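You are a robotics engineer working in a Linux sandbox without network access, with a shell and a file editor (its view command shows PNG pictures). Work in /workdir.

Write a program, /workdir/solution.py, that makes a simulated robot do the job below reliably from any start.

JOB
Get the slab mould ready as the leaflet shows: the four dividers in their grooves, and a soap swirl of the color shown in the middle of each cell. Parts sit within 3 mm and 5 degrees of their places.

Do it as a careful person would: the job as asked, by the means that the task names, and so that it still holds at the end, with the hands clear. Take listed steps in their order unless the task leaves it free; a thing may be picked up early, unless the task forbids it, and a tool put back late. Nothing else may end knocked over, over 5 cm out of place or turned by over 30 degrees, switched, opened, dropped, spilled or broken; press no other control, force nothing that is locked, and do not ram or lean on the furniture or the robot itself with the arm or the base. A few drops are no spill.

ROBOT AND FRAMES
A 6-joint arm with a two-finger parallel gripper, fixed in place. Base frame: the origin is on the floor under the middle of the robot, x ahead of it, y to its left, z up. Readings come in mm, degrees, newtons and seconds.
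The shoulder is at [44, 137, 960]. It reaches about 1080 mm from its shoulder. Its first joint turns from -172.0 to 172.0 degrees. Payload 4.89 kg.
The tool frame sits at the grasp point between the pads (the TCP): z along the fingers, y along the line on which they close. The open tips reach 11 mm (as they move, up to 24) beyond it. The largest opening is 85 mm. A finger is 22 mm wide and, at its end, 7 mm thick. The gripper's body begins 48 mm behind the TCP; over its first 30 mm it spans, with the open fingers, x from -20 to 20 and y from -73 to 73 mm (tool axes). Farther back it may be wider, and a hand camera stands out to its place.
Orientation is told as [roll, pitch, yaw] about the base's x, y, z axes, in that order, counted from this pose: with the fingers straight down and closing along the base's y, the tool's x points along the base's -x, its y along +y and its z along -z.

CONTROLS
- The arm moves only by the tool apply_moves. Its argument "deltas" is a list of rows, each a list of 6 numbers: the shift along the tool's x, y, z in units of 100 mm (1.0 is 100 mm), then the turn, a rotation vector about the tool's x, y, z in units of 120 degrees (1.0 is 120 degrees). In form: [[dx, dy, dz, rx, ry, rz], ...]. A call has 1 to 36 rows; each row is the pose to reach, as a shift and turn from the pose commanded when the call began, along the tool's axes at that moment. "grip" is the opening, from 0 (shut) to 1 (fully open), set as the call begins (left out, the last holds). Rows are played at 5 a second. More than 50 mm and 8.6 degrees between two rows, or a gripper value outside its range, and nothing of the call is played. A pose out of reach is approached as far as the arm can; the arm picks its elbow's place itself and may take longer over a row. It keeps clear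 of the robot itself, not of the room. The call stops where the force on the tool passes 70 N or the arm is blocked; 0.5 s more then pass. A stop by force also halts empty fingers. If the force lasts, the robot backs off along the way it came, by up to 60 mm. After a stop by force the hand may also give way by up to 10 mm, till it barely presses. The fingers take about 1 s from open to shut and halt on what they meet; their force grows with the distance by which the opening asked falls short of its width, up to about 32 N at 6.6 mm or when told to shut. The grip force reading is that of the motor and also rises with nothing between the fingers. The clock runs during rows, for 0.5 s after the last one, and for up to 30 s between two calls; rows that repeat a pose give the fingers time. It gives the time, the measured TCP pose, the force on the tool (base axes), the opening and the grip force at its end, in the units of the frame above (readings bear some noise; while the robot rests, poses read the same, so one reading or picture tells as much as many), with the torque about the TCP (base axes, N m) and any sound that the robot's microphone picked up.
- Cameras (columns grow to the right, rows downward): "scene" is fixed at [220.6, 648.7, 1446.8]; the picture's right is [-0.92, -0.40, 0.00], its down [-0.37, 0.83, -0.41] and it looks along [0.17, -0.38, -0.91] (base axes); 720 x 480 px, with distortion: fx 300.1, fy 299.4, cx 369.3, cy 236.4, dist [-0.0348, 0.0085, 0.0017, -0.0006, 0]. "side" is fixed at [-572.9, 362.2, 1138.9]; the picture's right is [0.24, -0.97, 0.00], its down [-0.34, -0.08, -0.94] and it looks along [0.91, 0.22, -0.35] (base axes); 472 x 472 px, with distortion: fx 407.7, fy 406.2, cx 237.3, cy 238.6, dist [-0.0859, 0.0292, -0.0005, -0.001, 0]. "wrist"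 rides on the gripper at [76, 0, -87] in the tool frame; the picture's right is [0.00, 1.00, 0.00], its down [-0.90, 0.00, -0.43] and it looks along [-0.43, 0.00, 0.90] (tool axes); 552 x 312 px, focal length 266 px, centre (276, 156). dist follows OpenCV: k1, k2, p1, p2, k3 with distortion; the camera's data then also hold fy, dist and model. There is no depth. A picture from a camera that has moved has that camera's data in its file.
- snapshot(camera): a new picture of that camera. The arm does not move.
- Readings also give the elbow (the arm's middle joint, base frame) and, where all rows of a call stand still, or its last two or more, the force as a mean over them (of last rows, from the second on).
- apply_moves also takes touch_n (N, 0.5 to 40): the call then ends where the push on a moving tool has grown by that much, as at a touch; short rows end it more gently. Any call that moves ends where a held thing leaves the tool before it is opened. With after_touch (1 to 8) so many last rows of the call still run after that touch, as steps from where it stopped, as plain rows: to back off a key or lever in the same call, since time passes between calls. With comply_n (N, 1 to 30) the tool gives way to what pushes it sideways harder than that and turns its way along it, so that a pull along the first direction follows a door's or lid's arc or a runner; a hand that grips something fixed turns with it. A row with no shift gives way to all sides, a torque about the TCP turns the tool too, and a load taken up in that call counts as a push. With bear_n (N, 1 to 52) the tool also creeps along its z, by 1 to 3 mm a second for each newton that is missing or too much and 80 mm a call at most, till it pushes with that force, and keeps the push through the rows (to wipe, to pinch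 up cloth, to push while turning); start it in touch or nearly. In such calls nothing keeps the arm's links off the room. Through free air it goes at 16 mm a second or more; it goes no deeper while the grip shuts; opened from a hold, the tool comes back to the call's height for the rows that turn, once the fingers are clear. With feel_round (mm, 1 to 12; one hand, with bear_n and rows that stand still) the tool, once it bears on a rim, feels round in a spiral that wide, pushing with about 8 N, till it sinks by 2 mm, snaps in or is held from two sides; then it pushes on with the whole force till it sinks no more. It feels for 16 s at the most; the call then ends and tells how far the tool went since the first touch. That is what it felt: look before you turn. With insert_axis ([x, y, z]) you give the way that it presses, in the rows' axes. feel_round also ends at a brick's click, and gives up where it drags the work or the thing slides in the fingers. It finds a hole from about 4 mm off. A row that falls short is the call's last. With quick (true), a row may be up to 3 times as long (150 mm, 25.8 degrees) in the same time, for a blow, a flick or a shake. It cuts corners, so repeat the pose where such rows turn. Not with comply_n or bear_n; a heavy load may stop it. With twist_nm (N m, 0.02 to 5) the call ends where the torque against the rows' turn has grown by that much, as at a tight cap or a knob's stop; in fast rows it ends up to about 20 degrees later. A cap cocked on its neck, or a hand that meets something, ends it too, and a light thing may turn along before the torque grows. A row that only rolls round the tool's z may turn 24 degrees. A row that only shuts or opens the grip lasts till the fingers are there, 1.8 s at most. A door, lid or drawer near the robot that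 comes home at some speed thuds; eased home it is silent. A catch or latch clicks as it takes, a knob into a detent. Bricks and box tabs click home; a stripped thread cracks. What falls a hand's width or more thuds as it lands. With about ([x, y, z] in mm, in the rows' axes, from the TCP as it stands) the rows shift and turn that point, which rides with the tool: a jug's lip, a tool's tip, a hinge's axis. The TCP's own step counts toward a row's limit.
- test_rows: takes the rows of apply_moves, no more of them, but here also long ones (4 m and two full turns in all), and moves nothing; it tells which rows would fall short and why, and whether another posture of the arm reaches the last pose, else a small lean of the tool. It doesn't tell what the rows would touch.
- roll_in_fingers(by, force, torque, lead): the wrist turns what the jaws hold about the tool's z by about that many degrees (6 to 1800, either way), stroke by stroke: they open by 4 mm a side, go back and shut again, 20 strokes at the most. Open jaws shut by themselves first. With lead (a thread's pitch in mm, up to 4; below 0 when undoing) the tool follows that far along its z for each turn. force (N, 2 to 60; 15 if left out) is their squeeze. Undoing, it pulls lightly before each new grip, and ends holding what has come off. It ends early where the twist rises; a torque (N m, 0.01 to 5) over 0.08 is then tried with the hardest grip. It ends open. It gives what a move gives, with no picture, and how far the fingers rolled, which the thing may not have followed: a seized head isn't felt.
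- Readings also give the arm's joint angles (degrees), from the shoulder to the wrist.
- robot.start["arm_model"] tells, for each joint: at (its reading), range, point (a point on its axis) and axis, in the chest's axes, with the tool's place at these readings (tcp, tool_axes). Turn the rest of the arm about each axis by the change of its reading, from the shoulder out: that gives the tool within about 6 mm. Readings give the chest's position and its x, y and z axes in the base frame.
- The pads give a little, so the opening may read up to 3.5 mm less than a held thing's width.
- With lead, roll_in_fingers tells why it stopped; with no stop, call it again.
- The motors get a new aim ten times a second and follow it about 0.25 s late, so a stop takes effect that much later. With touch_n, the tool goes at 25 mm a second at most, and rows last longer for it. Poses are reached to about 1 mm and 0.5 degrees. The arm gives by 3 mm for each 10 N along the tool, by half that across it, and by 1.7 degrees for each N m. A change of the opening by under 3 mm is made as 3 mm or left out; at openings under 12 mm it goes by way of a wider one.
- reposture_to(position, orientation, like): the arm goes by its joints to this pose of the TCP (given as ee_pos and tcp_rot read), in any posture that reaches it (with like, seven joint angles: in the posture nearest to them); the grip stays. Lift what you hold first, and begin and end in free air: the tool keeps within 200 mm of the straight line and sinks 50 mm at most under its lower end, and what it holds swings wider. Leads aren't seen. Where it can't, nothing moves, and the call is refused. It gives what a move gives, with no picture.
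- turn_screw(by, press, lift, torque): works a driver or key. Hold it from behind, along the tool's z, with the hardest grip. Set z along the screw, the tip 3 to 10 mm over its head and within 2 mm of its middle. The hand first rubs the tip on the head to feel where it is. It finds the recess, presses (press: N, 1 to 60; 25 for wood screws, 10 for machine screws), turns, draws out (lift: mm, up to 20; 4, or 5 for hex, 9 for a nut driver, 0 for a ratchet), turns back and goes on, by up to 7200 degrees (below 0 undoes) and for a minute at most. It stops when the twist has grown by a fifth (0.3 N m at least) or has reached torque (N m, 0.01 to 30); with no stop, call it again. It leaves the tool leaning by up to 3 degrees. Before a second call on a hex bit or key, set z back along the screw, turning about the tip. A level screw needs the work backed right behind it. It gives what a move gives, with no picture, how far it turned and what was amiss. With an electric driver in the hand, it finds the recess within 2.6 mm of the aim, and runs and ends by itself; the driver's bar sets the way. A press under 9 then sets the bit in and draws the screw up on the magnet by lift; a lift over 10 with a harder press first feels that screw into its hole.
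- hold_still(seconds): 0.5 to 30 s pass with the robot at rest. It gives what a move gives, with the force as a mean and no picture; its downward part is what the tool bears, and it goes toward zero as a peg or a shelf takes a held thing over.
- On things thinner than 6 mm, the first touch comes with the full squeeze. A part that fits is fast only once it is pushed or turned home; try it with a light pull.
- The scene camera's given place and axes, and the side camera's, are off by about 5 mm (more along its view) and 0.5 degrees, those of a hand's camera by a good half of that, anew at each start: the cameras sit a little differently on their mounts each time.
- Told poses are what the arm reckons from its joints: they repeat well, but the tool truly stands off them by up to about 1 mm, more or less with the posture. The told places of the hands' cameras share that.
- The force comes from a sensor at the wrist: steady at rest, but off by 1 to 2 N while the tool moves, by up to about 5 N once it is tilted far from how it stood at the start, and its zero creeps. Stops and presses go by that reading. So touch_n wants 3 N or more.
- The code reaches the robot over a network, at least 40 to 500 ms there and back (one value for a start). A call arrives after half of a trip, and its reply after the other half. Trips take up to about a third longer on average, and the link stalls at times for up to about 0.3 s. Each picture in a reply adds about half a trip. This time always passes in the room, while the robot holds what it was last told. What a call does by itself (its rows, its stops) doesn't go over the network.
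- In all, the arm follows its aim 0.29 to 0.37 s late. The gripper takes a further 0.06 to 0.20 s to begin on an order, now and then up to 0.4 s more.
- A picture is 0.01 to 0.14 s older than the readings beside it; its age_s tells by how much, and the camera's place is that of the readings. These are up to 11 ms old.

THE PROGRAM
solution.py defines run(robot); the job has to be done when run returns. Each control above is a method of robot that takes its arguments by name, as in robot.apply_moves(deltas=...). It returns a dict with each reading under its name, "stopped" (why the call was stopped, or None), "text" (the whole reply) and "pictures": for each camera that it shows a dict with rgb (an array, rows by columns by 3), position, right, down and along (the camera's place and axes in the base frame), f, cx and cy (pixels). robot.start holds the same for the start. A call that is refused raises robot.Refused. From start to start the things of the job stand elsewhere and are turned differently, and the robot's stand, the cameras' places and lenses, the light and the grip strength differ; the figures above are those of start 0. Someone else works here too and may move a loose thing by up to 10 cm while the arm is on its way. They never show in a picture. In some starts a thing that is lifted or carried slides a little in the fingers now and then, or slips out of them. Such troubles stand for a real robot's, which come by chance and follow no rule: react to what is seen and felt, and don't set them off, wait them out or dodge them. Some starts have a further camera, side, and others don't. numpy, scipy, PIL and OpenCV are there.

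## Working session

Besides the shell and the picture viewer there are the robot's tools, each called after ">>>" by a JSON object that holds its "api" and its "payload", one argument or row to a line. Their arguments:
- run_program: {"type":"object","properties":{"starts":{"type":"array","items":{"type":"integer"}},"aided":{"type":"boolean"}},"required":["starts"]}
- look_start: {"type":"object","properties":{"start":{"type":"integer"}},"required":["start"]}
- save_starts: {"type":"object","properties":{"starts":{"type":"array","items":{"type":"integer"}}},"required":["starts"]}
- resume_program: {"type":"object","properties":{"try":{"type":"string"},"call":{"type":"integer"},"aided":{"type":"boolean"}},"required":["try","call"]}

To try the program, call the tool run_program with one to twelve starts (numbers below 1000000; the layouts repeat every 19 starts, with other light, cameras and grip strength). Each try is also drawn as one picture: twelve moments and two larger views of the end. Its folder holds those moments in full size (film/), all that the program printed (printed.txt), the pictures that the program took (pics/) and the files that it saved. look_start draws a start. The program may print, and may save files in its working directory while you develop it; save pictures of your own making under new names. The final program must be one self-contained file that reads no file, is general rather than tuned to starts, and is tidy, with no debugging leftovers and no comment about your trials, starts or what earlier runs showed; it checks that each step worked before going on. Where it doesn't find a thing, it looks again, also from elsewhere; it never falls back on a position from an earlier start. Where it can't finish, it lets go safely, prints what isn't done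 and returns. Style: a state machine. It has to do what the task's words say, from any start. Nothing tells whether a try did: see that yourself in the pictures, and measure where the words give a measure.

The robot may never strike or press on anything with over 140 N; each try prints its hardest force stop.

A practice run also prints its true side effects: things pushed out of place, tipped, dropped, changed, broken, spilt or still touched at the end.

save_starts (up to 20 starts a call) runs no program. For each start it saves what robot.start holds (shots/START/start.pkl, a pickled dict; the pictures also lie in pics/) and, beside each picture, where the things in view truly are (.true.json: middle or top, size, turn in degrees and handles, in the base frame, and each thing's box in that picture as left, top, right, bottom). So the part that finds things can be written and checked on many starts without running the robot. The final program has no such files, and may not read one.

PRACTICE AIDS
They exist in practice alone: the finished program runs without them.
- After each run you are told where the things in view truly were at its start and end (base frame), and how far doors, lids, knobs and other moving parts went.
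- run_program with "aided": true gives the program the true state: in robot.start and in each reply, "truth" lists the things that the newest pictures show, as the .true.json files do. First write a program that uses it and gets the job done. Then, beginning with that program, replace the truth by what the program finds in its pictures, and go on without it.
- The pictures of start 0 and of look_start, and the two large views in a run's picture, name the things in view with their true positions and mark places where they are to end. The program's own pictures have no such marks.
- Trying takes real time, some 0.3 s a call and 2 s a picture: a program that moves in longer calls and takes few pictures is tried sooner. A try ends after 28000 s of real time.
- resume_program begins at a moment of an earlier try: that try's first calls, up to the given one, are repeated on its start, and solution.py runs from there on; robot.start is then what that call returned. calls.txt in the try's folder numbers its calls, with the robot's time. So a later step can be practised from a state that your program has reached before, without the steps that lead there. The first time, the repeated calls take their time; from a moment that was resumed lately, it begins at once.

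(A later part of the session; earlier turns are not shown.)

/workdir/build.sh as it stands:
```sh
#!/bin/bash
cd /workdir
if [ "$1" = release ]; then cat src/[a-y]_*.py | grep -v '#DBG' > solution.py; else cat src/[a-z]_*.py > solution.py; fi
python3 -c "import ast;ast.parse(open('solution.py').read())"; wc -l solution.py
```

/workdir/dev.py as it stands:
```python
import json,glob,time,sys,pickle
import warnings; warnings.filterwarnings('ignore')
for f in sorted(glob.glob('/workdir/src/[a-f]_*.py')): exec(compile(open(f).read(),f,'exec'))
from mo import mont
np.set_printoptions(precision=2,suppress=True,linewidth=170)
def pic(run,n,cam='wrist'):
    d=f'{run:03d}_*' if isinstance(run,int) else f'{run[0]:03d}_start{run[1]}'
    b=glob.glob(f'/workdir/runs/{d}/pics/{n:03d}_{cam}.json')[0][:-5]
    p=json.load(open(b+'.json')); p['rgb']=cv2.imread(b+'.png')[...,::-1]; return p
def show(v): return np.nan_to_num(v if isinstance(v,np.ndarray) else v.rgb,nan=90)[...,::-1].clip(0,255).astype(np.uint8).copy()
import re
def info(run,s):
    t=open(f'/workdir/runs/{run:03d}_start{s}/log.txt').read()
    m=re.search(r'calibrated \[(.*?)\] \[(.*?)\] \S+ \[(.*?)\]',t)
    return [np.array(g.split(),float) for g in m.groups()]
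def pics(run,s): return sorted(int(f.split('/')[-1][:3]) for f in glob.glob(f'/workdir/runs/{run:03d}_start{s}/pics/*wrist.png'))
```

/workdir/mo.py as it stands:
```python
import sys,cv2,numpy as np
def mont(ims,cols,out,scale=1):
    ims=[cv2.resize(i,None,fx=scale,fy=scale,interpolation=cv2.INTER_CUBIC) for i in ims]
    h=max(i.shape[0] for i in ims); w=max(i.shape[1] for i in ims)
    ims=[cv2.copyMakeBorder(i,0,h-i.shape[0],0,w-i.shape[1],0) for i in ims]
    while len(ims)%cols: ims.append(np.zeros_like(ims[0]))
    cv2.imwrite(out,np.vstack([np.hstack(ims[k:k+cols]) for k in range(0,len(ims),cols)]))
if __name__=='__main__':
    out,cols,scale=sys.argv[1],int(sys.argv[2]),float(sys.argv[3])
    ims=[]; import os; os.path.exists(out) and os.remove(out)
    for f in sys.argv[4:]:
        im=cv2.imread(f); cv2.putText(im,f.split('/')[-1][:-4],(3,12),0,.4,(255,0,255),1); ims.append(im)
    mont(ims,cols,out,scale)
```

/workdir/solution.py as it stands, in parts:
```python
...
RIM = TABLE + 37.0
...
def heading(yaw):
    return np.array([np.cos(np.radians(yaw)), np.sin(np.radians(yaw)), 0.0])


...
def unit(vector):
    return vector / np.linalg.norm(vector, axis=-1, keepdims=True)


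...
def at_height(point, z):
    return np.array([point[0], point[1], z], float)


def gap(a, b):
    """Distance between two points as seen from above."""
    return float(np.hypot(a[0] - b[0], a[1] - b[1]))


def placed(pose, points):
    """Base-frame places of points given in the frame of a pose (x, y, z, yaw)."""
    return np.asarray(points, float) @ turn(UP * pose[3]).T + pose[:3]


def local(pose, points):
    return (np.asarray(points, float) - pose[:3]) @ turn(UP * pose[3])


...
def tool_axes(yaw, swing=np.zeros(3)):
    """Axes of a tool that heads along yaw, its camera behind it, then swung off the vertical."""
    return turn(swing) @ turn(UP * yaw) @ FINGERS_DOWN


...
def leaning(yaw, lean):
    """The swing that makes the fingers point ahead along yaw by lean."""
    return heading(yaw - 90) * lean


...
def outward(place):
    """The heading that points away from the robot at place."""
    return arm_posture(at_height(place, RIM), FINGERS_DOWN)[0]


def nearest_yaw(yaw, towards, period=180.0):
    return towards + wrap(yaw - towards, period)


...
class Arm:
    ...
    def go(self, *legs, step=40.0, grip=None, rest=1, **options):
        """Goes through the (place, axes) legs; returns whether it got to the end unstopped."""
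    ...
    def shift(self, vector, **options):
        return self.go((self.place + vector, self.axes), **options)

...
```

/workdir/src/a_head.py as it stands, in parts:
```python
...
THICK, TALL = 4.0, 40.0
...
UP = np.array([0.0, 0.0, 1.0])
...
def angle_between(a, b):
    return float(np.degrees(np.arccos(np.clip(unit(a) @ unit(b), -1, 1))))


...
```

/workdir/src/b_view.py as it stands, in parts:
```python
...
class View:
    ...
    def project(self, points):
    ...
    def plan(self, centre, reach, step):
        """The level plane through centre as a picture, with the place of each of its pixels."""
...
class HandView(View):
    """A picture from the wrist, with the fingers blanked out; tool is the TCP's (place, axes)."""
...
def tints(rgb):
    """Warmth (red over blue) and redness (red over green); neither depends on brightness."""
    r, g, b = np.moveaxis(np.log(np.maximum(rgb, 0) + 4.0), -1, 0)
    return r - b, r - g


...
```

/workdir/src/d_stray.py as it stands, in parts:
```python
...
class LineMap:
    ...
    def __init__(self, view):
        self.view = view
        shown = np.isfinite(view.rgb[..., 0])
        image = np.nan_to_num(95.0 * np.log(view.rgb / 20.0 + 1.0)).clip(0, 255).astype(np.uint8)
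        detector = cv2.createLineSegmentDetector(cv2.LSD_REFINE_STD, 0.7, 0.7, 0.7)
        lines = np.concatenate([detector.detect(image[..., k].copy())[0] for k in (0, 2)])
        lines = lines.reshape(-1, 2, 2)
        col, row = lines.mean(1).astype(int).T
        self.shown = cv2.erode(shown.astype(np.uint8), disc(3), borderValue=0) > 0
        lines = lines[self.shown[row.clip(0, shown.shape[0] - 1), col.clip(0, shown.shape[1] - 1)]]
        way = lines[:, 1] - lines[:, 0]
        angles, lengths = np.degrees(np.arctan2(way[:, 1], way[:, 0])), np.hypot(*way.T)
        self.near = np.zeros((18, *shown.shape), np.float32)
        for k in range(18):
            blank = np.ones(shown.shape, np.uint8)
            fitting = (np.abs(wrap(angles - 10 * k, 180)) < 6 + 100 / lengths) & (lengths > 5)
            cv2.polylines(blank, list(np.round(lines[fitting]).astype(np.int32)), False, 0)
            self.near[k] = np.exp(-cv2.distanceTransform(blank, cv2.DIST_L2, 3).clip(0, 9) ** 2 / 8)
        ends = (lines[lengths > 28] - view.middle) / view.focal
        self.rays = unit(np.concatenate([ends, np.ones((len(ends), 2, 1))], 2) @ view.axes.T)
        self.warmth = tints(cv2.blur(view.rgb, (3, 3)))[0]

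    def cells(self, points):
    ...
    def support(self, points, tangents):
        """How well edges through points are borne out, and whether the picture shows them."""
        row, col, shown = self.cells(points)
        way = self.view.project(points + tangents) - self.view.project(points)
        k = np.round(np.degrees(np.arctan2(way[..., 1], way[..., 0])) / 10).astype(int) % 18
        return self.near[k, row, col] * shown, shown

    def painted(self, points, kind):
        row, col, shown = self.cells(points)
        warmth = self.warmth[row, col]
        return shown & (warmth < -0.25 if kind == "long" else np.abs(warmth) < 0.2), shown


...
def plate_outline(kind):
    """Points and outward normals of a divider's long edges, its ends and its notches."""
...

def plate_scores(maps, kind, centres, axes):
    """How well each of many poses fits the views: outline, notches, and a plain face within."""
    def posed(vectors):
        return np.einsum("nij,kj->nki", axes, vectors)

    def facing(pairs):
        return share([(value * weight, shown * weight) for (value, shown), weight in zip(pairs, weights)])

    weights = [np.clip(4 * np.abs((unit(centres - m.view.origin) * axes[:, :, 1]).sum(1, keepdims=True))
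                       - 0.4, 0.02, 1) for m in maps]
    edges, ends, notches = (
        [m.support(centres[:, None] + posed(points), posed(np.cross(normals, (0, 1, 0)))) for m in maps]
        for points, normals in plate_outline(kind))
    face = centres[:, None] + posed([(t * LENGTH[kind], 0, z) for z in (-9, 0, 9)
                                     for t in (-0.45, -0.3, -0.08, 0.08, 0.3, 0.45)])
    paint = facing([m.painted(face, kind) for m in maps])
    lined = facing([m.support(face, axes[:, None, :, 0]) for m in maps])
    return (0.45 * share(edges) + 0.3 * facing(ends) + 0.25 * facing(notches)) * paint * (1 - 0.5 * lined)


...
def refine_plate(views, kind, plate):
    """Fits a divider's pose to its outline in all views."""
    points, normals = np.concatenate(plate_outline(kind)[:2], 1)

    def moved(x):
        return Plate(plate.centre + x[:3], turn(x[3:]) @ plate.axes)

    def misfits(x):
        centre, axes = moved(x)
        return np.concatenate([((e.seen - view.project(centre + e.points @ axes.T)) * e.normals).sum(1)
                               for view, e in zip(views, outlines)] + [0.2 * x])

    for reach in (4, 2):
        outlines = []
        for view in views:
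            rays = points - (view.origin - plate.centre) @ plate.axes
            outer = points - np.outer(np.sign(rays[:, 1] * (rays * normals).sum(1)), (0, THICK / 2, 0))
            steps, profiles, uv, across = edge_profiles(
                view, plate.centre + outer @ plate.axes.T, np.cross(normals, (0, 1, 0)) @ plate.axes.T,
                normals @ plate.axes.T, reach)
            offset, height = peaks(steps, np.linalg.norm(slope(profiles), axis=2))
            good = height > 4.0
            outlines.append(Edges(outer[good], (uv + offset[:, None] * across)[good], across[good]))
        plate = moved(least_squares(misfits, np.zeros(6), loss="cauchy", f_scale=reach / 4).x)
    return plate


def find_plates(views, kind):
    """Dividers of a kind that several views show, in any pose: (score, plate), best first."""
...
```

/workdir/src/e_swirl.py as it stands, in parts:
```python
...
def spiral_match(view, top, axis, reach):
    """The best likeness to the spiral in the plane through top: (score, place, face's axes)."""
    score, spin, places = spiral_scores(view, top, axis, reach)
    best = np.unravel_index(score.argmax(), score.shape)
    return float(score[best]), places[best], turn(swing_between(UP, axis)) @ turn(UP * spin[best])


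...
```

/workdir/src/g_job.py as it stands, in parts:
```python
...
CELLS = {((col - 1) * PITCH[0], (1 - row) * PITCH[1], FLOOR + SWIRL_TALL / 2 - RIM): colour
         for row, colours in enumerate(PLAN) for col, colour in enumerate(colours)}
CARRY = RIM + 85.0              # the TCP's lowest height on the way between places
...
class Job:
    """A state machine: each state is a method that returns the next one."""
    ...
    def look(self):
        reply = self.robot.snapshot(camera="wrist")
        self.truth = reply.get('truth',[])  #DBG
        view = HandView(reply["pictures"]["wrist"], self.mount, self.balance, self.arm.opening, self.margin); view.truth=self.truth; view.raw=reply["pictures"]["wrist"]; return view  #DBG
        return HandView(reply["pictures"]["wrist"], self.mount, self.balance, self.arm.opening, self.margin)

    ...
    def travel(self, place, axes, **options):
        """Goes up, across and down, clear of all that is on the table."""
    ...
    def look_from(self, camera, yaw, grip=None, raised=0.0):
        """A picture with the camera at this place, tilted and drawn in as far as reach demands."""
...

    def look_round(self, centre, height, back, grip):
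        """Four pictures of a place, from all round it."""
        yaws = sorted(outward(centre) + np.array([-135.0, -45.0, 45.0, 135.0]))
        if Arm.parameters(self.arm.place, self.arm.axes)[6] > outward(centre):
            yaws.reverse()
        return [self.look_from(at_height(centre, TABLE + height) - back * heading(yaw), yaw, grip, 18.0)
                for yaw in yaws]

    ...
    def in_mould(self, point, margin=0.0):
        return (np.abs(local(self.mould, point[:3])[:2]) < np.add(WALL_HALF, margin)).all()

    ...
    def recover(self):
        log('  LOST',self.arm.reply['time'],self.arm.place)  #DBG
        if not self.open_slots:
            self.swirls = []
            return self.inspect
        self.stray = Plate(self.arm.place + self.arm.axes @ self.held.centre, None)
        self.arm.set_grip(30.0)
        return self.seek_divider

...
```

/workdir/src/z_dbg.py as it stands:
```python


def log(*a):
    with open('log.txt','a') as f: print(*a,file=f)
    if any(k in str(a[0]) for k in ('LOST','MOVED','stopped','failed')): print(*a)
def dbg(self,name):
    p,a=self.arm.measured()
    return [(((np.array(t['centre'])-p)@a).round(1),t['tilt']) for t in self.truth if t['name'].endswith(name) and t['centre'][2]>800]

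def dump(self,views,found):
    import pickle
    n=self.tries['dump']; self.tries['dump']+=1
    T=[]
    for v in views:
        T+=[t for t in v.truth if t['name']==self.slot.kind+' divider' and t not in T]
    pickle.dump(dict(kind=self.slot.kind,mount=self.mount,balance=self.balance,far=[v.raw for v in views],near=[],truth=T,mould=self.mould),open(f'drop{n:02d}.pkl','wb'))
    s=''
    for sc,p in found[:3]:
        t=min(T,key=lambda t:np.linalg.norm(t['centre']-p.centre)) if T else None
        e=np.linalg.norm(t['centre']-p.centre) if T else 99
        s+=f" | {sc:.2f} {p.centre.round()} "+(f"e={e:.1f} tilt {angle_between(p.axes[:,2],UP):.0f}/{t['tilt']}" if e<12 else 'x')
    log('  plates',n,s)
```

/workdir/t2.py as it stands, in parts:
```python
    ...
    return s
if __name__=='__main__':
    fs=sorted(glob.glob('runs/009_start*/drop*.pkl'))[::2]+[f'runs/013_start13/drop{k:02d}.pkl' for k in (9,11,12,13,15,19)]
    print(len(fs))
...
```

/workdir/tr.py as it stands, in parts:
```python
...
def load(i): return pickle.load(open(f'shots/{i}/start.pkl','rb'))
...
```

```bash
cd /workdir; export OMP_NUM_THREADS=1; python3 - <<'E'
import re
p='src/d_stray.py'; s=open(p).read()
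s=s.replace("95.0 * np.log(view.rgb / 20.0 + 1.0)","130.0 * np.log(view.rgb / 45.0 + 1.0)")
s=s.replace("""        self.warmth = tints(cv2.blur(view.rgb, (3, 3)))[0]
""","""        smooth = cv2.blur(view.rgb, (3, 3))
        warmth, shade = tints(smooth)[0], smooth[..., 1]
        grey = np.abs(warmth) < 0.2
        self.paint = {"long": warmth < -0.25, "short": grey & (shade < 1.2 * np.median(shade[grey]))}
""")
s=s.replace("""        warmth = self.warmth[row, col]
        return shown & (warmth < -0.25 if kind == "long" else np.abs(warmth) < 0.2), shown
""","""        return shown & self.paint[kind][row, col], shown
""")
s=s.replace("""    edges, ends, notches = (
        [m.support(centres[:, None] + posed(points), posed(np.cross(normals, (0, 1, 0)))) for m in maps]
        for points, normals in plate_outline(kind))
""","""    eyes = [np.einsum("ni,nij->nj", m.view.origin - centres, axes) for m in maps]
    edges, ends, notches = (
        [m.support(centres[:, None] + np.einsum("nij,nkj->nki", axes, silhouette(points, normals, eye[:, None])),
                   posed(np.cross(normals, (0, 1, 0)))) for m, eye in zip(maps, eyes)]
        for points, normals in plate_outline(kind))
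""")
s=s.replace("""def plate_scores(""","""def silhouette(points, normals, eye):
    \"\"\"Moves points of the outline to the face of the divider that bounds it as seen from eye.\"\"\"
    rays = points - eye
    return points - np.sign(rays[..., 1] * (rays * normals).sum(-1))[..., None] * (0, THICK / 2, 0)


def plate_scores(""")
s=s.replace("""            rays = points - (view.origin - plate.centre) @ plate.axes
            outer = points - np.outer(np.sign(rays[:, 1] * (rays * normals).sum(1)), (0, THICK / 2, 0))
""","""            outer = silhouette(points, normals, (view.origin - plate.centre) @ plate.axes)
""")
s=s.replace("* paint * (1 - 0.5 * lined)","* paint ** 1.5 * (1 - 0.3 * lined)")
open(p,'w').write(s)
E
cat > t_stray.py <<'E'
from dev import *
from multiprocessing import Pool
def one(a):
    f,key=a
    r=pickle.load(open(f,'rb'))
    if not r[key]: return ''
    views=[HandView(p,r['mount'],r['balance'],0,4) for p in r[key]]
    found=find_plates(views,r['kind'])
    T=[t for t in r['truth'] if t['name']==r['kind']+' divider']
    s=f"{f[5:-4].replace('start','').replace('drop','')} {key[0]} {r['kind'][0]}"; x=0
    for sc,p in found[:4]:
        t=min(T,key=lambda t:np.linalg.norm(t['centre']-p.centre)); e=np.linalg.norm(t['centre']-p.centre)
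        if e<12: s+=f" |{sc:.2f} e{e:.0f} {angle_between(p.axes[:,2],UP):.0f}/{t['tilt']}"
        elif not x: s+=f" |x{sc:.2f}"; x=1
    return s
if __name__=='__main__':
    if len(sys.argv)>1: fs=sorted(sum((glob.glob(a) for a in sys.argv[1:]),[]))
    else: fs=sorted(glob.glob('runs/009_start*/drop*.pkl'))+[f'runs/013_start13/drop{k:02d}.pkl' for k in (0,4,5,6,7,9,10,11,12,13,14,15,16,17,19,21)]+[f'runs/013_start15/drop{k:02d}.pkl' for k in (2,5)]
    with Pool(2) as P:
        for s in P.map(one,[(f,k) for f in fs for k in ('far','near')]):
            if s: print(s)
E
python3 t_stray.py
```

```text
009_10/0 f s |0.71 e1 45/45 |x0.38
009_10/0 n s |0.69 e1 45/45 |x0.41
009_10/1 f s |0.73 e1 122/116 |0.50 e2 34/45 |x0.48
009_10/1 n s |0.74 e2 122/116
009_11/0 f s |0.66 e1 57/58 |0.41 e6 5/0 |0.40 e4 5/0 |x0.20
009_11/0 n s |0.71 e1 57/58 |0.46 e3 6/0
009_11/1 f s |0.74 e1 78/83 |0.43 e1 57/58 |x0.41
009_11/1 n s |0.75 e0 78/83
009_13/0 f s |0.76 e2 107/102 |0.46 e1 7/0 |x0.27
009_13/0 n s |0.72 e1 104/102 |x0.31
009_13/1 f s |0.70 e1 101/96 |0.59 e1 106/102 |x0.31
009_13/1 n s |0.66 e1 97/96 |0.55 e1 102/102
009_14/0 f s |0.71 e1 66/67
009_14/0 n s |0.65 e2 61/67 |0.41 e6 5/0
009_14/1 f s |0.71 e1 89/96 |0.51 e1 67/67 |x0.32
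009_14/1 n s |0.70 e1 97/96 |0.66 e0 67/67
009_16/0 f l |0.74 e1 94/92
009_16/0 n l |0.72 e0 92/92
009_16/1 f s |0.42 e1 2/0 |0.35 e2 6/0
009_9/0 f l |0.55 e1 0/0 |0.51 e1 0/0 |0.34 e10 5/0 |0.24 e12 10/0
009_9/0 n l |0.56 e1 0/0 |0.55 e1 0/0
009_9/1 f s |0.49 e7 6/0 |x0.31
013_13/00 f l |0.75 e1 88/89 |x0.18
013_13/04 f l |0.65 e1 0/0 |0.56 e1 1/0
013_13/05 f l |0.63 e6 1/0 |0.53 e1 0/0
013_13/06 f l |0.65 e1 7/7 |0.57 e2 1/0
013_13/07 f l |0.65 e1 1/0 |0.54 e2 0/0
013_13/09 f s |x0.37 |0.36 e6 6/0
013_13/10 f s |0.44 e4 6/0 |x0.28
013_13/11 f s |0.55 e8 16/0 |x0.30
013_13/12 f s |0.38 e6 9/0 |x0.21
013_13/13 f s |0.69 e1 87/86 |0.49 e11 85/86 |x0.28
013_13/14 f s |0.71 e2 79/86 |x0.25
013_13/15 f s |0.70 e2 90/95 |x0.41
013_13/16 f s |0.69 e1 101/95 |0.49 e1 95/90 |x0.23
013_13/17 f s |0.65 e2 83/87 |0.57 e1 85/90 |x0.36
013_13/19 f s |0.63 e2 94/90 |x0.40
013_13/21 f s |0.60 e1 84/90 |x0.32
013_15/02 f l |0.63 e0 96/98 |0.60 e1 1/0
013_15/05 f l |0.68 e2 97/90
```

```bash
cd /workdir; python3 - <<'E'
import json,glob
f=sorted(glob.glob('shots/0/pics/*scene*.true.json')+glob.glob('shots/0/*scene*.true.json'))[0]
t=json.load(open(f))
t=t if isinstance(t,list) else t.get('things',t)
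for x in t: print({k:v for k,v in x.items() if k!='box'})
E
grep -h -B3 -A12 LOST runs/011_start14/log.txt | cut -c1-200
```

```text
{'name': 'slab mould', 'centre': [265.0, 642.0, 758.0], 'size': [246.0, 204.0, 37.0], 'yaw': 13.0, 'tilt': 0, 'foot_top_z': [740.0, 777.0]}
{'name': 'long divider', 'centre': [-4.0, 547.0, 766.0], 'size': [226.0, 4.0, 40.0], 'yaw': 80.0, 'tilt': 0, 'foot_top_z': [746.0, 786.0]}
{'name': 'short divider', 'centre': [-102.0, 565.0, 766.0], 'size': [184.0, 4.0, 40.0], 'yaw': 80.0, 'tilt': 0, 'foot_top_z': [746.0, 786.0]}
{'name': 'long divider', 'centre': [46.0, 538.0, 766.0], 'size': [226.0, 4.0, 40.0], 'yaw': 80.0, 'tilt': 0, 'foot_top_z': [746.0, 786.0]}
{'name': 'short divider', 'centre': [-53.0, 556.0, 766.0], 'size': [184.0, 4.0, 40.0], 'yaw': 80.0, 'tilt': 0, 'foot_top_z': [746.0, 786.0]}
{'name': 'red soap swirl', 'centre': [501.0, 591.0, 757.0], 'size': [30.0, 30.0, 22.0], 'yaw': -115.0, 'tilt': 0, 'foot_top_z': [746.0, 768.0]}
{'name': 'yellow soap swirl', 'centre': [512.0, 652.0, 757.0], 'size': [30.0, 30.0, 22.0], 'yaw': -41.0, 'tilt': 0, 'foot_top_z': [746.0, 768.0]}
{'name': 'green soap swirl', 'centre': [562.0, 728.0, 757.0], 'size': [30.0, 30.0, 22.0], 'yaw': -21.0, 'tilt': 0, 'foot_top_z': [746.0, 768.0]}
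{'name': 'yellow soap swirl', 'centre': [593.0, 623.0, 757.0], 'size': [30.0, 30.0, 22.0], 'yaw': 26.0, 'tilt': 0, 'foot_top_z': [746.0, 768.0]}
{'name': 'green soap swirl', 'centre': [627.0, 697.0, 757.0], 'size': [30.0, 30.0, 22.0], 'yaw': 73.0, 'tilt': 0, 'foot_top_z': [746.0, 768.0]}
{'name': 'red soap swirl', 'centre': [560.0, 556.0, 757.0], 'size': [30.0, 30.0, 22.0], 'yaw': 120.0, 'tilt': 0, 'foot_top_z': [746.0, 768.0]}
{'name': 'green soap swirl', 'centre': [684.0, 671.0, 757.0], 'size': [30.0, 30.0, 22.0], 'yaw': 167.0, 'tilt': 0, 'foot_top_z': [746.0, 768.0]}
{'name': 'red soap swirl', 'centre': [621.0, 529.0, 757.0], 'size': [30.0, 30.0, 22.0], 'yaw': -146.0, 'tilt': 0, 'foot_top_z': [746.0, 768.0]}
{'name': 'yellow soap swirl', 'centre': [657.0, 600.0, 757.0], 'size': [30.0, 30.0, 22.0], 'yaw': -99.0, 'tilt': 0, 'foot_top_z': [746.0, 768.0]}
  grip [784.7 116.2 774.7] [ 0.   0.   0.  -1.4]
STATE set_swirl 343.8
STATE recover 346.9
  LOST time: 346.9
ee_pos: [552.6, 285.3, 876.3]
tcp_rot: [-0.1, 0.0, -4.1]
ft_force: [0.3, 0.3, -0.2]
torque: [-0.03, 0.04, 0.0]
grip_width: 0.0
grasp_force: 20.1
joint angles: [16.5, 19.9, 0.0, 108.1, 128.0, 90.1, 20.6]
elbow: [197.0, 47.9, 1360.0]
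joints allow a turn about the tool's z of: [150.0, -190.0]
chest position: [0.2, -0.1, 960.1]
chest axes: [[1.0, 0.0001, 0.0], [-0.0001, 1.0, 0.0], [0.0, 0.0, 1.0]]
[{'name': 'slab mould', 'centre': [618.0, 354.0, 758.0], 'size': [246.0, 204.0, 37.0], 'yaw': -94.0, 'tilt': 0, 'foot_top_z': [740.0, 777.0]}, {'name': 'long divider', 'centre': [588.0, 356.0, 771.0],
```

```bash
cd /workdir; cat > x_sw.py <<'E'

class T(Job):
    """drops each swirl somewhere, saves views, tries a drag"""
    def inspect(self):
        if self.tries['sw']: return self.choose_swirl if self.open_cells else None
        return Job.inspect(self)
    def set_swirl(self):
        import pickle
        arm=self.arm
        if not hasattr(self,'rng'): self.rng=np.random.default_rng(int(abs(self.mould[0])*1e3)%1000+SEED)
        rng=self.rng; n=self.tries['sw']; self.tries['sw']+=1
        cell=self.cell; self.open_cells.remove(cell)
        yaw=nearest_yaw(self.mould[3]+90,outward(self.mould))
        goal=placed(self.mould,cell)+np.r_[rng.uniform(-40,40),rng.uniform(-35,35),0]
        if n%4==3: goal=goal+rng.uniform(.4,.9)*(arm.place-goal)
        lean=0 if n%2==0 else rng.uniform(-60,-30)
        ax=tool_axes(yaw,leaning(yaw,lean)); goal[2]=835 if lean==0 else 845
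        way=unit(at_height(goal-arm.place,0))
        self.travel(at_height(goal-50*way,CARRY),ax); arm.go((goal-50*way,ax))
        arm.go((goal+30*way,ax),step=20,grip=45)
        arm.shift(60*UP)
        v=self.look_from(at_height(goal,RIM+300)-130*heading(yaw),yaw,0.0)
        seen=getattr(self,'seen',[])
        cand=[t for t in v.truth if t['name'].startswith(self.held.colour+' soap') and all(np.linalg.norm(t['centre']-np.array(c))>3 for c in seen) and all(gap(t['centre'],s.centre)>8 for s in self.swirls)]
        if not cand: log('DROP unseen'); return self.inspect
        t=min(cand,key=lambda t:gap(t['centre'],goal)); c=np.array(t['centre'])
        log('DROP',n,round(lean),'aim',local(self.mould,goal)[:2].round(),'at',local(self.mould,c).round(),'tilt',t['tilt'])
        views=self.look_round(c+np.r_[rng.uniform(-10,10,2),0],215.0,85.0,0.0,8.0)
        t=min(views[-1].truth,key=lambda t:np.linalg.norm(t['centre']-c)); c=np.array(t['centre'])
        pickle.dump(dict(colour=self.held.colour,mount=self.mount,balance=self.balance,far=[v.raw for v in views],truth=t,all=views[-1].truth,mould=self.mould),open(f'sw{n:02d}.pkl','wb'))
        if self.in_mould(c) and c[2]<772:
            mid=min((placed(self.mould,k) for k in CELLS),key=lambda p:gap(p,c))
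            if gap(mid,c)>4:
                ax=tool_axes(yaw); top=at_height(c,c[2]+11+24)
                self.travel(top+25*UP,ax,grip=0.0)
                arm.go((top-8*UP,ax),step=2.0,touch_n=3.0); z=arm.place[2]-top[2]
                arm.shift(at_height(mid-c,0),step=3.0,bear_n=5.0); f=arm.force; st=arm.reply['stopped']
                arm.shift(50*UP)
                t=min(self.look().truth,key=lambda t:np.linalg.norm(t['centre']-c))
                log('DRAG',(c-mid).round(),'->',(t['centre']-mid).round(),t['tilt'],round(z,1),f,st)
                c=np.array(t['centre'])
        self.seen=seen+[c]
        return self.inspect
def run(robot):
    np.set_printoptions(precision=1,suppress=True,linewidth=170)
    T(robot).run()
SEED=0
E
python3 - <<'E'
p='/workdir/src/g_job.py'; s=open(p).read()
s=s.replace("def look_round(self, centre, height, back, grip):","def look_round(self, centre, height, back, grip, raised=18.0):").replace("yaw, grip, 18.0)","yaw, grip, raised)")
s=s.replace("log('  LOST',self.arm.reply['time'],self.arm.place)","log('  LOST',self.arm.reply['time'],self.arm.place)")
open(p,'w').write(s)
p='/workdir/src/z_dbg.py'; s=open(p).read()
s=s.replace("('LOST','MOVED','stopped','failed')","('LOST','stopped','failed')")
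open(p,'w').write(s)
E
./build.sh; cat x_sw.py >> solution.py
```

```text
1642 solution.py
```

>>> {"api": "run_program", "payload": {
  "starts": [1,2,5,9],
  "aided": true
}}

```text
start 1: the program ran to its end; ended at 687 s after 364 calls; force stops 0; side effects: sm swirl4 on the floor; picture: runs/014_start1/film.png
truly, at the start (base frame, mm): slab mould middle [360.0, 686.0, 758.0], turned -163.0 degrees; long divider middle [78.0, 643.0, 766.0], turned 84.0 degrees; short divider middle [-22.0, 654.0, 766.0], turned 84.0 degrees; long divider middle [127.0, 637.0, 766.0], turned 84.0 degrees; short divider middle [28.0, 648.0, 766.0], turned 84.0 degrees; red soap swirl middle [594.0, 593.0, 757.0], turned -109.0 degrees; yellow soap swirl middle [613.0, 657.0, 757.0], turned -62.0 degrees; green soap swirl middle [598.0, 724.0, 757.0], turned 54.0 degrees; yellow soap swirl middle [682.0, 633.0, 757.0], turned 32.0 degrees; green soap swirl middle [710.0, 710.0, 757.0], turned 79.0 degrees; red soap swirl middle [655.0, 563.0, 757.0], turned 126.0 degrees; green soap swirl middle [769.0, 688.0, 757.0], turned 173.0 degrees; red soap swirl middle [719.0, 542.0, 757.0], turned -140.0 degrees; yellow soap swirl middle [748.0, 615.0, 757.0], turned -93.0 degrees
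truly, at the end (base frame, mm): slab mould middle [360.0, 686.0, 758.0], turned -163.0 degrees; long divider middle [368.0, 658.0, 771.0], turned 17.0 degrees; short divider middle [325.0, 675.0, 771.0], turned 107.0 degrees; long divider middle [351.0, 715.0, 771.0], turned 17.0 degrees; short divider middle [395.0, 697.0, 771.0], turned 107.0 degrees; red soap swirl middle [447.0, 650.0, 762.0], turned -53.0 degrees; yellow soap swirl middle [639.0, 639.0, 761.0], turned 86.0 degrees; green soap swirl middle [553.0, 715.0, 751.0], turned 105.0 degrees; yellow soap swirl middle [361.0, 745.0, 766.0], turned 103.0 degrees; green soap swirl middle [479.0, 218.0, 15.0], turned 157.0 degrees; red soap swirl middle [368.0, 643.0, 766.0], turned -164.0 degrees; green soap swirl middle [596.0, 605.0, 761.0], turned 141.0 degrees; red soap swirl middle [283.0, 666.0, 762.0], turned -59.0 degrees; yellow soap swirl middle [346.0, 671.0, 766.0], turned 19.0 degrees; swirl board middle [681.0, 637.0, 743.0], turned -19.0 degrees; slab mould leaflet middle [457.0, 1021.0, 873.0], turned -17.0 degrees
  travel stopped None [624.8 656.7 861.4] [648.2 660.2 862. ]
  travel stopped None [566.3 729.2 861.8] [458.1 755.7 862. ]

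start 2: the program ran to its end; ended at 616 s after 332 calls; force stops 0; side effects: none; picture: runs/014_start2/film.png
truly, at the start (base frame, mm): slab mould middle [367.0, 693.0, 758.0], turned 0.0 degrees; long divider middle [85.0, 590.0, 766.0], turned 82.0 degrees; short divider middle [-14.0, 604.0, 766.0], turned 82.0 degrees; long divider middle [135.0, 583.0, 766.0], turned 82.0 degrees; short divider middle [36.0, 597.0, 766.0], turned 82.0 degrees; red soap swirl middle [562.0, 581.0, 757.0], turned 78.0 degrees; yellow soap swirl middle [571.0, 635.0, 757.0], turned -42.0 degrees; green soap swirl middle [570.0, 718.0, 757.0], turned 5.0 degrees; yellow soap swirl middle [643.0, 637.0, 757.0], turned 52.0 degrees; green soap swirl middle [642.0, 719.0, 757.0], turned 99.0 degrees; red soap swirl middle [642.0, 562.0, 757.0], turned 146.0 degrees; green soap swirl middle [728.0, 714.0, 757.0], turned -136.0 degrees; red soap swirl middle [710.0, 564.0, 757.0], turned -120.0 degrees; yellow soap swirl middle [733.0, 640.0, 757.0], turned -81.0 degrees; divider board middle [61.0, 593.0, 749.0], turned -8.0 degrees
truly, at the end (base frame, mm): slab mould middle [366.0, 693.0, 758.0], turned 0.0 degrees; long divider middle [367.0, 663.0, 771.0], turned 0.0 degrees; short divider middle [330.0, 692.0, 771.0], turned 90.0 degrees; long divider middle [366.0, 723.0, 771.0], turned 1.0 degrees; short divider middle [404.0, 693.0, 771.0], turned 90.0 degrees; red soap swirl middle [481.0, 694.0, 792.0], turned 179.0 degrees; yellow soap swirl middle [506.0, 652.0, 751.0], turned 18.0 degrees; green soap swirl middle [525.0, 711.0, 756.0], turned 12.0 degrees; yellow soap swirl middle [402.0, 728.0, 802.0], turned 100.0 degrees; green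 soap swirl middle [441.0, 692.0, 762.0], turned 150.0 degrees; red soap swirl middle [440.0, 624.0, 767.0], turned -154.0 degrees; green soap swirl middle [358.0, 631.0, 766.0], turned 0.0 degrees; red soap swirl middle [690.0, 558.0, 757.0], turned -92.0 degrees; yellow soap swirl middle [685.0, 630.0, 757.0], turned -65.0 degrees; swirl board middle [641.0, 640.0, 743.0], turned 1.0 degrees; divider board middle [61.0, 593.0, 749.0], turned -8.0 degrees
  travel stopped None [452.6 633.5 861.9] [422.1 647.6 862. ]
  travel stopped None [554.8 719.9 861.8] [513.  726.6 862. ]
  travel stopped None [698.  639.9 860.3] [593.  649.2 862. ]

start 5: the program ran to its end; ended at 882 s after 369 calls; force stops 0; side effects: none; picture: runs/014_start5/film.png
truly, at the start (base frame, mm): slab mould middle [615.0, 338.0, 758.0], turned -129.0 degrees; long divider middle [416.0, 517.0, 766.0], turned 37.0 degrees; short divider middle [357.0, 597.0, 766.0], turned 37.0 degrees; long divider middle [446.0, 476.0, 766.0], turned 37.0 degrees; short divider middle [387.0, 557.0, 766.0], turned 37.0 degrees; red soap swirl middle [761.0, 118.0, 757.0], turned -170.0 degrees; yellow soap swirl middle [791.0, 165.0, 757.0], turned -79.0 degrees; green soap swirl middle [818.0, 242.0, 757.0], turned 16.0 degrees; yellow soap swirl middle [850.0, 122.0, 757.0], turned 15.0 degrees; green soap swirl middle [899.0, 188.0, 757.0], turned 62.0 degrees; red soap swirl middle [816.0, 69.0, 757.0], turned -130.0 degrees; green soap swirl middle [980.0, 100.0, 755.0], turned 101.0 degrees; red soap swirl middle [918.0, 21.0, 755.0], turned 137.0 degrees; yellow soap swirl middle [909.0, 86.0, 757.0], turned -110.0 degrees; divider board middle [402.0, 537.0, 749.0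], turned -53.0 degrees
truly, at the end (base frame, mm): slab mould middle [615.0, 338.0, 758.0], turned -129.0 degrees; long divider middle [592.0, 356.0, 771.0], turned 51.0 degrees; short divider middle [638.0, 366.0, 771.0], turned -39.0 degrees; long divider middle [638.0, 318.0, 771.0], turned 51.0 degrees; short divider middle [592.0, 309.0, 771.0], turned -39.0 degrees; red soap swirl middle [728.0, 326.0, 788.0], turned 121.0 degrees; yellow soap swirl middle [696.0, 248.0, 757.0], turned -122.0 degrees; green soap swirl middle [760.0, 261.0, 751.0], turned -33.0 degrees; yellow soap swirl middle [850.0, 123.0, 757.0], turned 11.0 degrees; green soap swirl middle [859.0, 210.0, 757.0], turned 44.0 degrees; red soap swirl middle [617.0, 242.0, 762.0], turned -174.0 degrees; green soap swirl middle [631.0, 372.0, 802.0], turned 58.0 degrees; red soap swirl middle [570.0, 376.0, 762.0], turned -141.0 degrees; yellow soap swirl middle [586.0, 287.0, 766.0], turned 51.0 degrees; divider board middle [406.0, 531.0, 749.0], turned -54.0 degrees; slab mould leaflet middle [957.0, 452.0, 873.0], turned -40.0 degrees
  travel stopped stopped in row 4: the held thing left the tool; the commanded pose is now the measured one [413.7 507.3 861.7] [577.3 320.1 862. ]
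  LOST 166.0 [413.7 507.3 861.7]
  travel stopped stopped in row 3: the held thing left the tool; the commanded pose is now the measured one [826.2 148.6 862.4] [659.2 326.7 862. ]
  travel stopped None [877.9 201.4 861.7] [861.8 214.  862. ]

start 9: the program ran to its end; ended at 731 s after 324 calls; force stops 0; side effects: none; picture: runs/014_start9/film.png
truly, at the start (base frame, mm): slab mould middle [304.0, 583.0, 758.0], turned 3.0 degrees; long divider middle [33.0, 520.0, 766.0], turned 98.0 degrees; short divider middle [-66.0, 506.0, 766.0], turned 98.0 degrees; long divider middle [82.0, 527.0, 766.0], turned 98.0 degrees; short divider middle [-17.0, 513.0, 766.0], turned 98.0 degrees; red soap swirl middle [590.0, 454.0, 757.0], turned -75.0 degrees; yellow soap swirl middle [570.0, 518.0, 757.0], turned -28.0 degrees; green soap swirl middle [549.0, 598.0, 757.0], turned 19.0 degrees; yellow soap swirl middle [640.0, 538.0, 757.0], turned 66.0 degrees; green soap swirl middle [619.0, 617.0, 757.0], turned 113.0 degrees; red soap swirl middle [657.0, 465.0, 757.0], turned 160.0 degrees; green soap swirl middle [700.0, 633.0, 757.0], turned 84.0 degrees; red soap swirl middle [737.0, 495.0, 757.0], turned -160.0 degrees; yellow soap swirl middle [705.0, 561.0, 757.0], turned -59.0 degrees; divider board middle [8.0, 517.0, 749.0], turned 8.0 degrees
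truly, at the end (base frame, mm): slab mould middle [304.0, 583.0, 758.0], turned 3.0 degrees; long divider middle [305.0, 553.0, 771.0], turned 3.0 degrees; short divider middle [267.0, 581.0, 771.0], turned 93.0 degrees; long divider middle [302.0, 613.0, 771.0], turned 3.0 degrees; short divider middle [341.0, 585.0, 771.0], turned 93.0 degrees; red soap swirl middle [482.0, 547.0, 751.0], turned -170.0 degrees; yellow soap swirl middle [381.0, 526.0, 762.0], turned 26.0 degrees; green soap swirl middle [505.0, 583.0, 755.0], turned 57.0 degrees; yellow soap swirl middle [363.0, 596.0, 766.0], turned 63.0 degrees; green soap swirl middle [390.0, 578.0, 766.0], turned 19.0 degrees; red soap swirl middle [377.0, 537.0, 784.0], turned -128.0 degrees; green soap swirl middle [308.0, 523.0, 762.0], turned 132.0 degrees; red soap swirl middle [295.0, 578.0, 766.0], turned -172.0 degrees; yellow soap swirl middle [635.0, 542.0, 757.0], turned -7.0 degrees; divider board middle [8.0, 517.0, 749.0], turned 8.0 degrees; swirl board middle [637.0, 541.0, 743.0], turned 15.0 degrees
  travel stopped None [521.2 607.4 862.1] [514.4 611.1 862. ]
```

```bash
cd /workdir; for s in 1 2 5 9; do echo == $s; grep -h -E "DROP|DRAG|plates|pick |shut|reached" runs/014_start$s/log.txt | cut -c1-150; done; grep -h -B2 -A2 "stopped None" runs/014_start9/log.txt | cut -c1-150;  grep -n -i "short\|stop" runs/014_start9/calls.txt | head -5; tail -2 runs/014_start9/calls.txt | cut -c1-300
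```

```text
== 1
DROP 0 0 aim [ 30. -15.] at [ 64. -46. -15.] tilt 0
DRAG [-14.  11.   0.] -> [-2.  1.  0.] 0 -0.2 [-0.2  0.8  5.4] None
DROP 1 -55 aim [-18. -34.] at [-17. -42. -11.] tilt 90
DRAG [-22.  12.   4.] -> [-12.  14.   4.] 90 3.6 [0.7 0.5 6.4] None
DROP 2 0 aim [-83.  47.] at [-55.   7. -11.] tilt 90
DRAG [16. 13.  4.] -> [35. 11.  9.] 0 3.9 [0.8 0.  4. ] None
DROP 3 -56 aim [220. -96.] at [ 254. -124.  -16.] tilt 90
DROP 4 0 aim [-16.  77.] at [ 16.  50. -11.] tilt 90
DRAG [18. -5.  4.] -> [18.  2.  4.] 90 3.5 [ 0.7 -0.5  4.2] None
DROP 5 -46 aim [70. 64.] at [193. -27. -26.] tilt 0
DROP 6 0 aim [-65.  -6.] at [-19. -16. -11.] tilt 90
DRAG [-13. -21.   4.] -> [-14. -15.   4.] 90 3.5 [ 1.5 -2.3  5. ] None
DROP 7 -40 aim [ 146. -117.] at [ 183. -168.  -20.] tilt 0
DROP 8 0 aim [-91. -76.] at [ 203. -145.  -16.] tilt 90
== 2
DROP 0 0 aim [78.  9.] at [115.  -1.  15.] tilt 90
DROP 1 -52 aim [  9. -28.] at [ 75. -70.  -9.] tilt 34
DRAG [  1. -10.   6.] -> [ -2. -10.   6.] 31 5.3 [-0.5 -1.1  7.5] None
DROP 2 0 aim [105. -35.] at [139. -43. -26.] tilt 0
DROP 3 -55 aim [ 288. -111.] at [ 323. -139.  -20.] tilt 0
DROP 4 0 aim [-1. 48.] at [36. 34. 25.] tilt 0
DROP 5 -44 aim [98. 39.] at [159.  16. -21.] tilt 25
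DROP 6 0 aim [ 31. -15.] at [ 71. -12. -15.] tilt 0
DRAG [ -3. -12.   0.] -> [ 1. -2.  0.] 0 -0.5 [-1.2 -3.1  5.6] None
DROP 7 -44 aim [177. -43.] at [318. -67. -20.] tilt 0
DROP 8 0 aim [-50. -84.] at [-12. -75. -11.] tilt 90
DRAG [-12. -15.   4.] -> [-9. -3.  4.] 90 3.2 [-0.2 -1.6  3.5] None
== 5
  plates 0  | 0.40 [356. 597. 762.] e=3.7 tilt 0/0 | 0.26 [493. 445. 754.] x | 0.26 [486. 457. 766.] x
  plates 1  | 0.35 [551. 367. 776.] x | 0.32 [554. 398. 759.] x | 0.29 [684. 459. 789.] x
  plates 2  | 0.31 [355. 597. 771.] e=5.1 tilt 167/0 | 0.31 [395. 549. 767.] e=9.5 tilt 29/12 | 0.29 [392. 554. 780.] e=7.4 tilt 31/12
DROP 0 0 aim [-94.  62.] at [-63.  96.  11.] tilt 0
DROP 1 -46 aim [16. 84.] at [ 17. 121. -20.] tilt 32
DROP 2 0 aim [71. 13.] at [ 72.  63. -15.] tilt 0
DROP 3 -37 aim [ -6. 155.] at [-33. 161. -26.] tilt 0
DROP 4 0 aim [-27.  -8.] at [ 18. 318. -20.] tilt 0
DROP 5 -48 aim [-34. -69.] at [-14. -53. -15.] tilt 0
DRAG [14.  7.  0.] -> [2. 1. 0.] 0 -0.9 [1.9 1.  4.6] None
DROP 6 0 aim [111. -65.] at [ 53.  16. -11.] tilt 90
DRAG [25.  6.  4.] -> [18.  7.  4.] 90 2.7 [ 0.1 -0.3  0.4] None
DROP 7 -48 aim [-56. 220.] at [-56. 270. -20.] tilt 0
DROP 8 0 aim [-53. -45.] at [-37.  -9.  25.] tilt 0
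== 9
DROP 0 0 aim [ 85. -17.] at [175. -44. -26.] tilt 180
DROP 1 -52 aim [ 53. -57.] at [ 71. -47. -15.] tilt 180
DRAG [-3. 13. -0.] -> [-0. -0. -0.] 180 -0.1 [-0.7  2.6  6.3] None
DROP 2 0 aim [ 30. -35.] at [ 70. -49.   7.] tilt 0
DROP 3 -56 aim [164.  37.] at [200.  -8. -22.] tilt 22
DROP 4 0 aim [ 5. 28.] at [ 61.   7. -11.] tilt 90
DRAG [-14.   7.   4.] -> [-15.   9.   4.] 90 3.6 [0.7 1.2 6.7] None
DROP 5 -33 aim [22. 15.] at [ 90.  -7. -11.] tilt 90
DRAG [16. -6.  4.] -> [11. -8.  4.] 90 3.8 [1.1 0.1 3.8] None
DROP 6 0 aim [-45.  27.] at [-18. -13. -11.] tilt 90
DRAG [-18. -14.   4.] -> [-10.  -5.   4.] 90 3.4 [ 1.  -2.1  3.6] None
DROP 7 -31 aim [293. -37.] at [328. -57. -20.] tilt 0
DROP 8 0 aim [-46. -59.] at [ -3. -53. -15.] tilt 0
DRAG [-3.  7. -0.] -> [ 1.  0. -0.] 0 -0.1 [-0.3  2.8  4.3] None
  grip [550.8 598.7 774.9] [ 0.   0.   0.  40.7]
STATE set_swirl 414.4
  travel stopped None [521.2 607.4 862.1] [514.4 611.1 862. ]
DROP 3 -56 aim [164.  37.] at [200.  -8. -22.] tilt 22
STATE inspect 443.9
323 729.6 s apply_moves
324 730.0 s snapshot
```

```bash
cd /workdir; cat > t2.py <<'E'
from dev import *
ims=[]
for f in ['1/sw01','2/sw01','9/sw01','9/sw04','2/sw00','2/sw04','5/sw06','1/sw03']:
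    r=pickle.load(open('runs/014_start'+f+'.pkl','rb'))
    views=[HandView(p,r['mount'],r['balance'],0,4) for p in r['far']]
    for v in views:
        u=v.project(np.array(r['truth']['centre'])).astype(int)
        im=cv2.copyMakeBorder(show(v),50,50,50,50,0)[u[1]:u[1]+100,u[0]:u[0]+100]
        ims.append(im)
    print(f,r['truth'])
mont(ims,8,'v/a.png',1.9)
E
python3 t2.py | cut -c1-200
```

```text
1/sw01 {'name': 'red soap swirl', 'centre': [356.0, 640.0, 766.0], 'size': [30.0, 30.0, 22.0], 'yaw': -163.0, 'tilt': 90, 'foot_top_z': [751.0, 781.0]}
2/sw01 {'name': 'red soap swirl', 'centre': [442.0, 624.0, 768.0], 'size': [30.0, 30.0, 22.0], 'yaw': -151.0, 'tilt': 34, 'foot_top_z': [747.0, 789.0]}
9/sw01 {'name': 'yellow soap swirl', 'centre': [378.0, 539.0, 762.0], 'size': [30.0, 30.0, 22.0], 'yaw': 26.0, 'tilt': 180, 'foot_top_z': [751.0, 773.0]}
9/sw04 {'name': 'yellow soap swirl', 'centre': [365.0, 593.0, 766.0], 'size': [30.0, 30.0, 22.0], 'yaw': 68.0, 'tilt': 90, 'foot_top_z': [745.0, 787.0]}
2/sw00 {'name': 'red soap swirl', 'centre': [481.0, 694.0, 792.0], 'size': [30.0, 30.0, 22.0], 'yaw': 179.0, 'tilt': 90, 'foot_top_z': [775.0, 810.0]}
2/sw04 {'name': 'yellow soap swirl', 'centre': [402.0, 728.0, 802.0], 'size': [30.0, 30.0, 22.0], 'yaw': 100.0, 'tilt': 0, 'foot_top_z': [791.0, 813.0]}
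5/sw06 {'name': 'yellow soap swirl', 'centre': [593.0, 286.0, 766.0], 'size': [30.0, 30.0, 22.0], 'yaw': 51.0, 'tilt': 90, 'foot_top_z': [746.0, 786.0]}
1/sw03 {'name': 'yellow soap swirl', 'centre': [639.0, 639.0, 761.0], 'size': [30.0, 30.0, 22.0], 'yaw': 86.0, 'tilt': 90, 'foot_top_z': [744.0, 778.0]}
```

View /workdir/v/a.png

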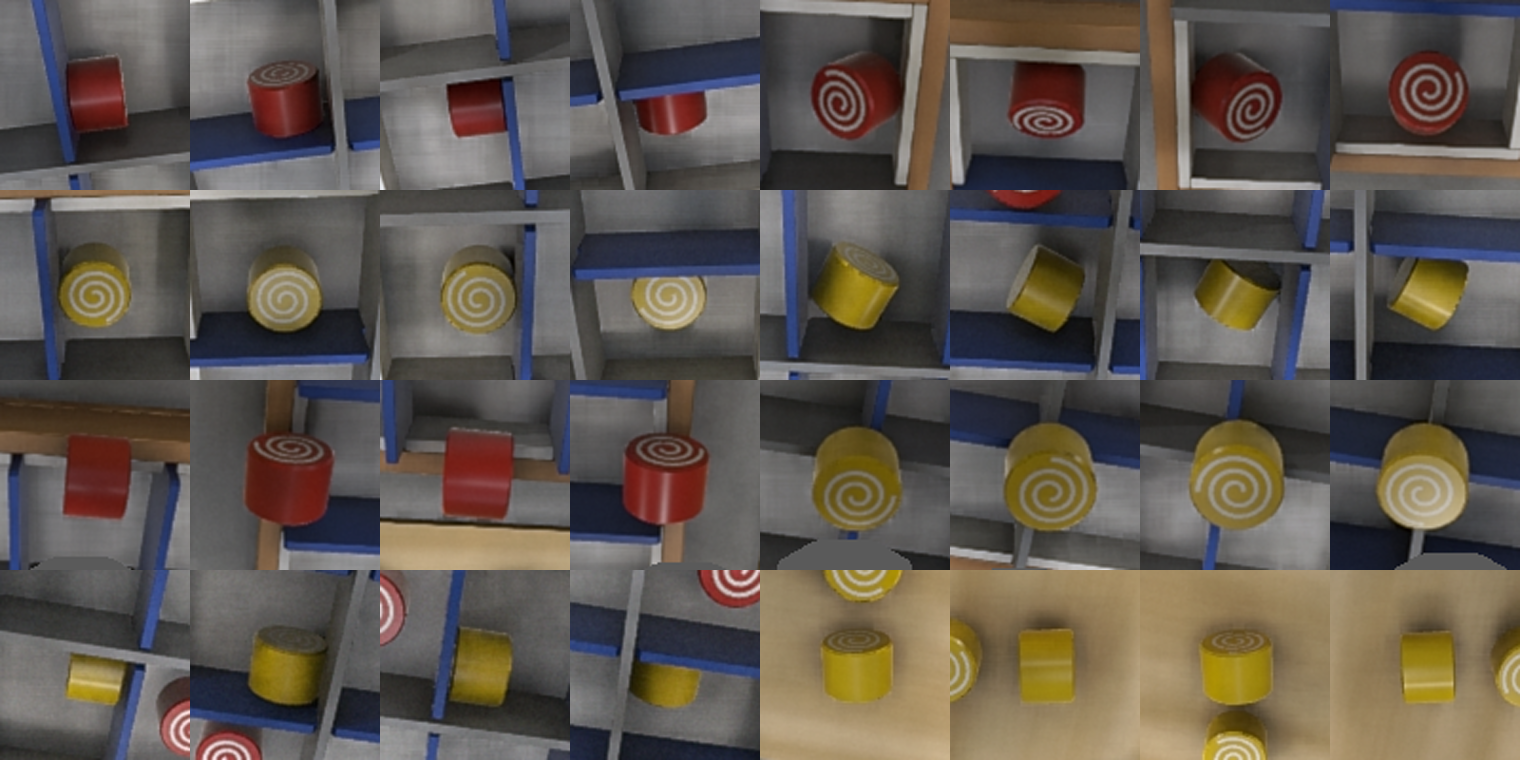

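```bash
cd /workdir; cat > t2.py <<'E'
from dev import *
ims=[]
for f in ['9/sw00','9/sw01','2/sw04','9/sw08','2/sw02']:
    r=pickle.load(open('runs/014_start'+f+'.pkl','rb'))
    views=[HandView(p,r['mount'],r['balance'],0,4) for p in r['far']]
    c=np.array(r['truth']['centre'])
    print(f,r['truth']['tilt'],[round(spiral_match(v,c+11*UP,UP,5)[0],2) for v in views])
    ims.append(show(views[1].plan(c+11*UP,20,.2)[0]))
mont(ims,5,'v/a.png',1)
E
python3 t2.py | cut -c1-200; python3 - <<'E'
import cv2
im=cv2.imread('/workdir/start0/pics/000_side.png'); print(im.shape)
E
ls /workdir/v | head -50
```

```text
9/sw00 180 [0.49, 0.5, 0.49, 0.54]
9/sw01 180 [0.51, 0.49, 0.52, 0.54]
2/sw04 0 [0.93, 0.96, 0.95, 0.9]
9/sw08 0 [0.96, 0.96, 0.91, 0.91]
2/sw02 0 [0.91, 0.91, 0.92, 0.9]
(472, 472, 3)
a.png
b.png
leaf.png
scenes0.png
scenes1.png
scenes2.png
scenes3.png
scenes4.png
sides0.png
sides1.png
```

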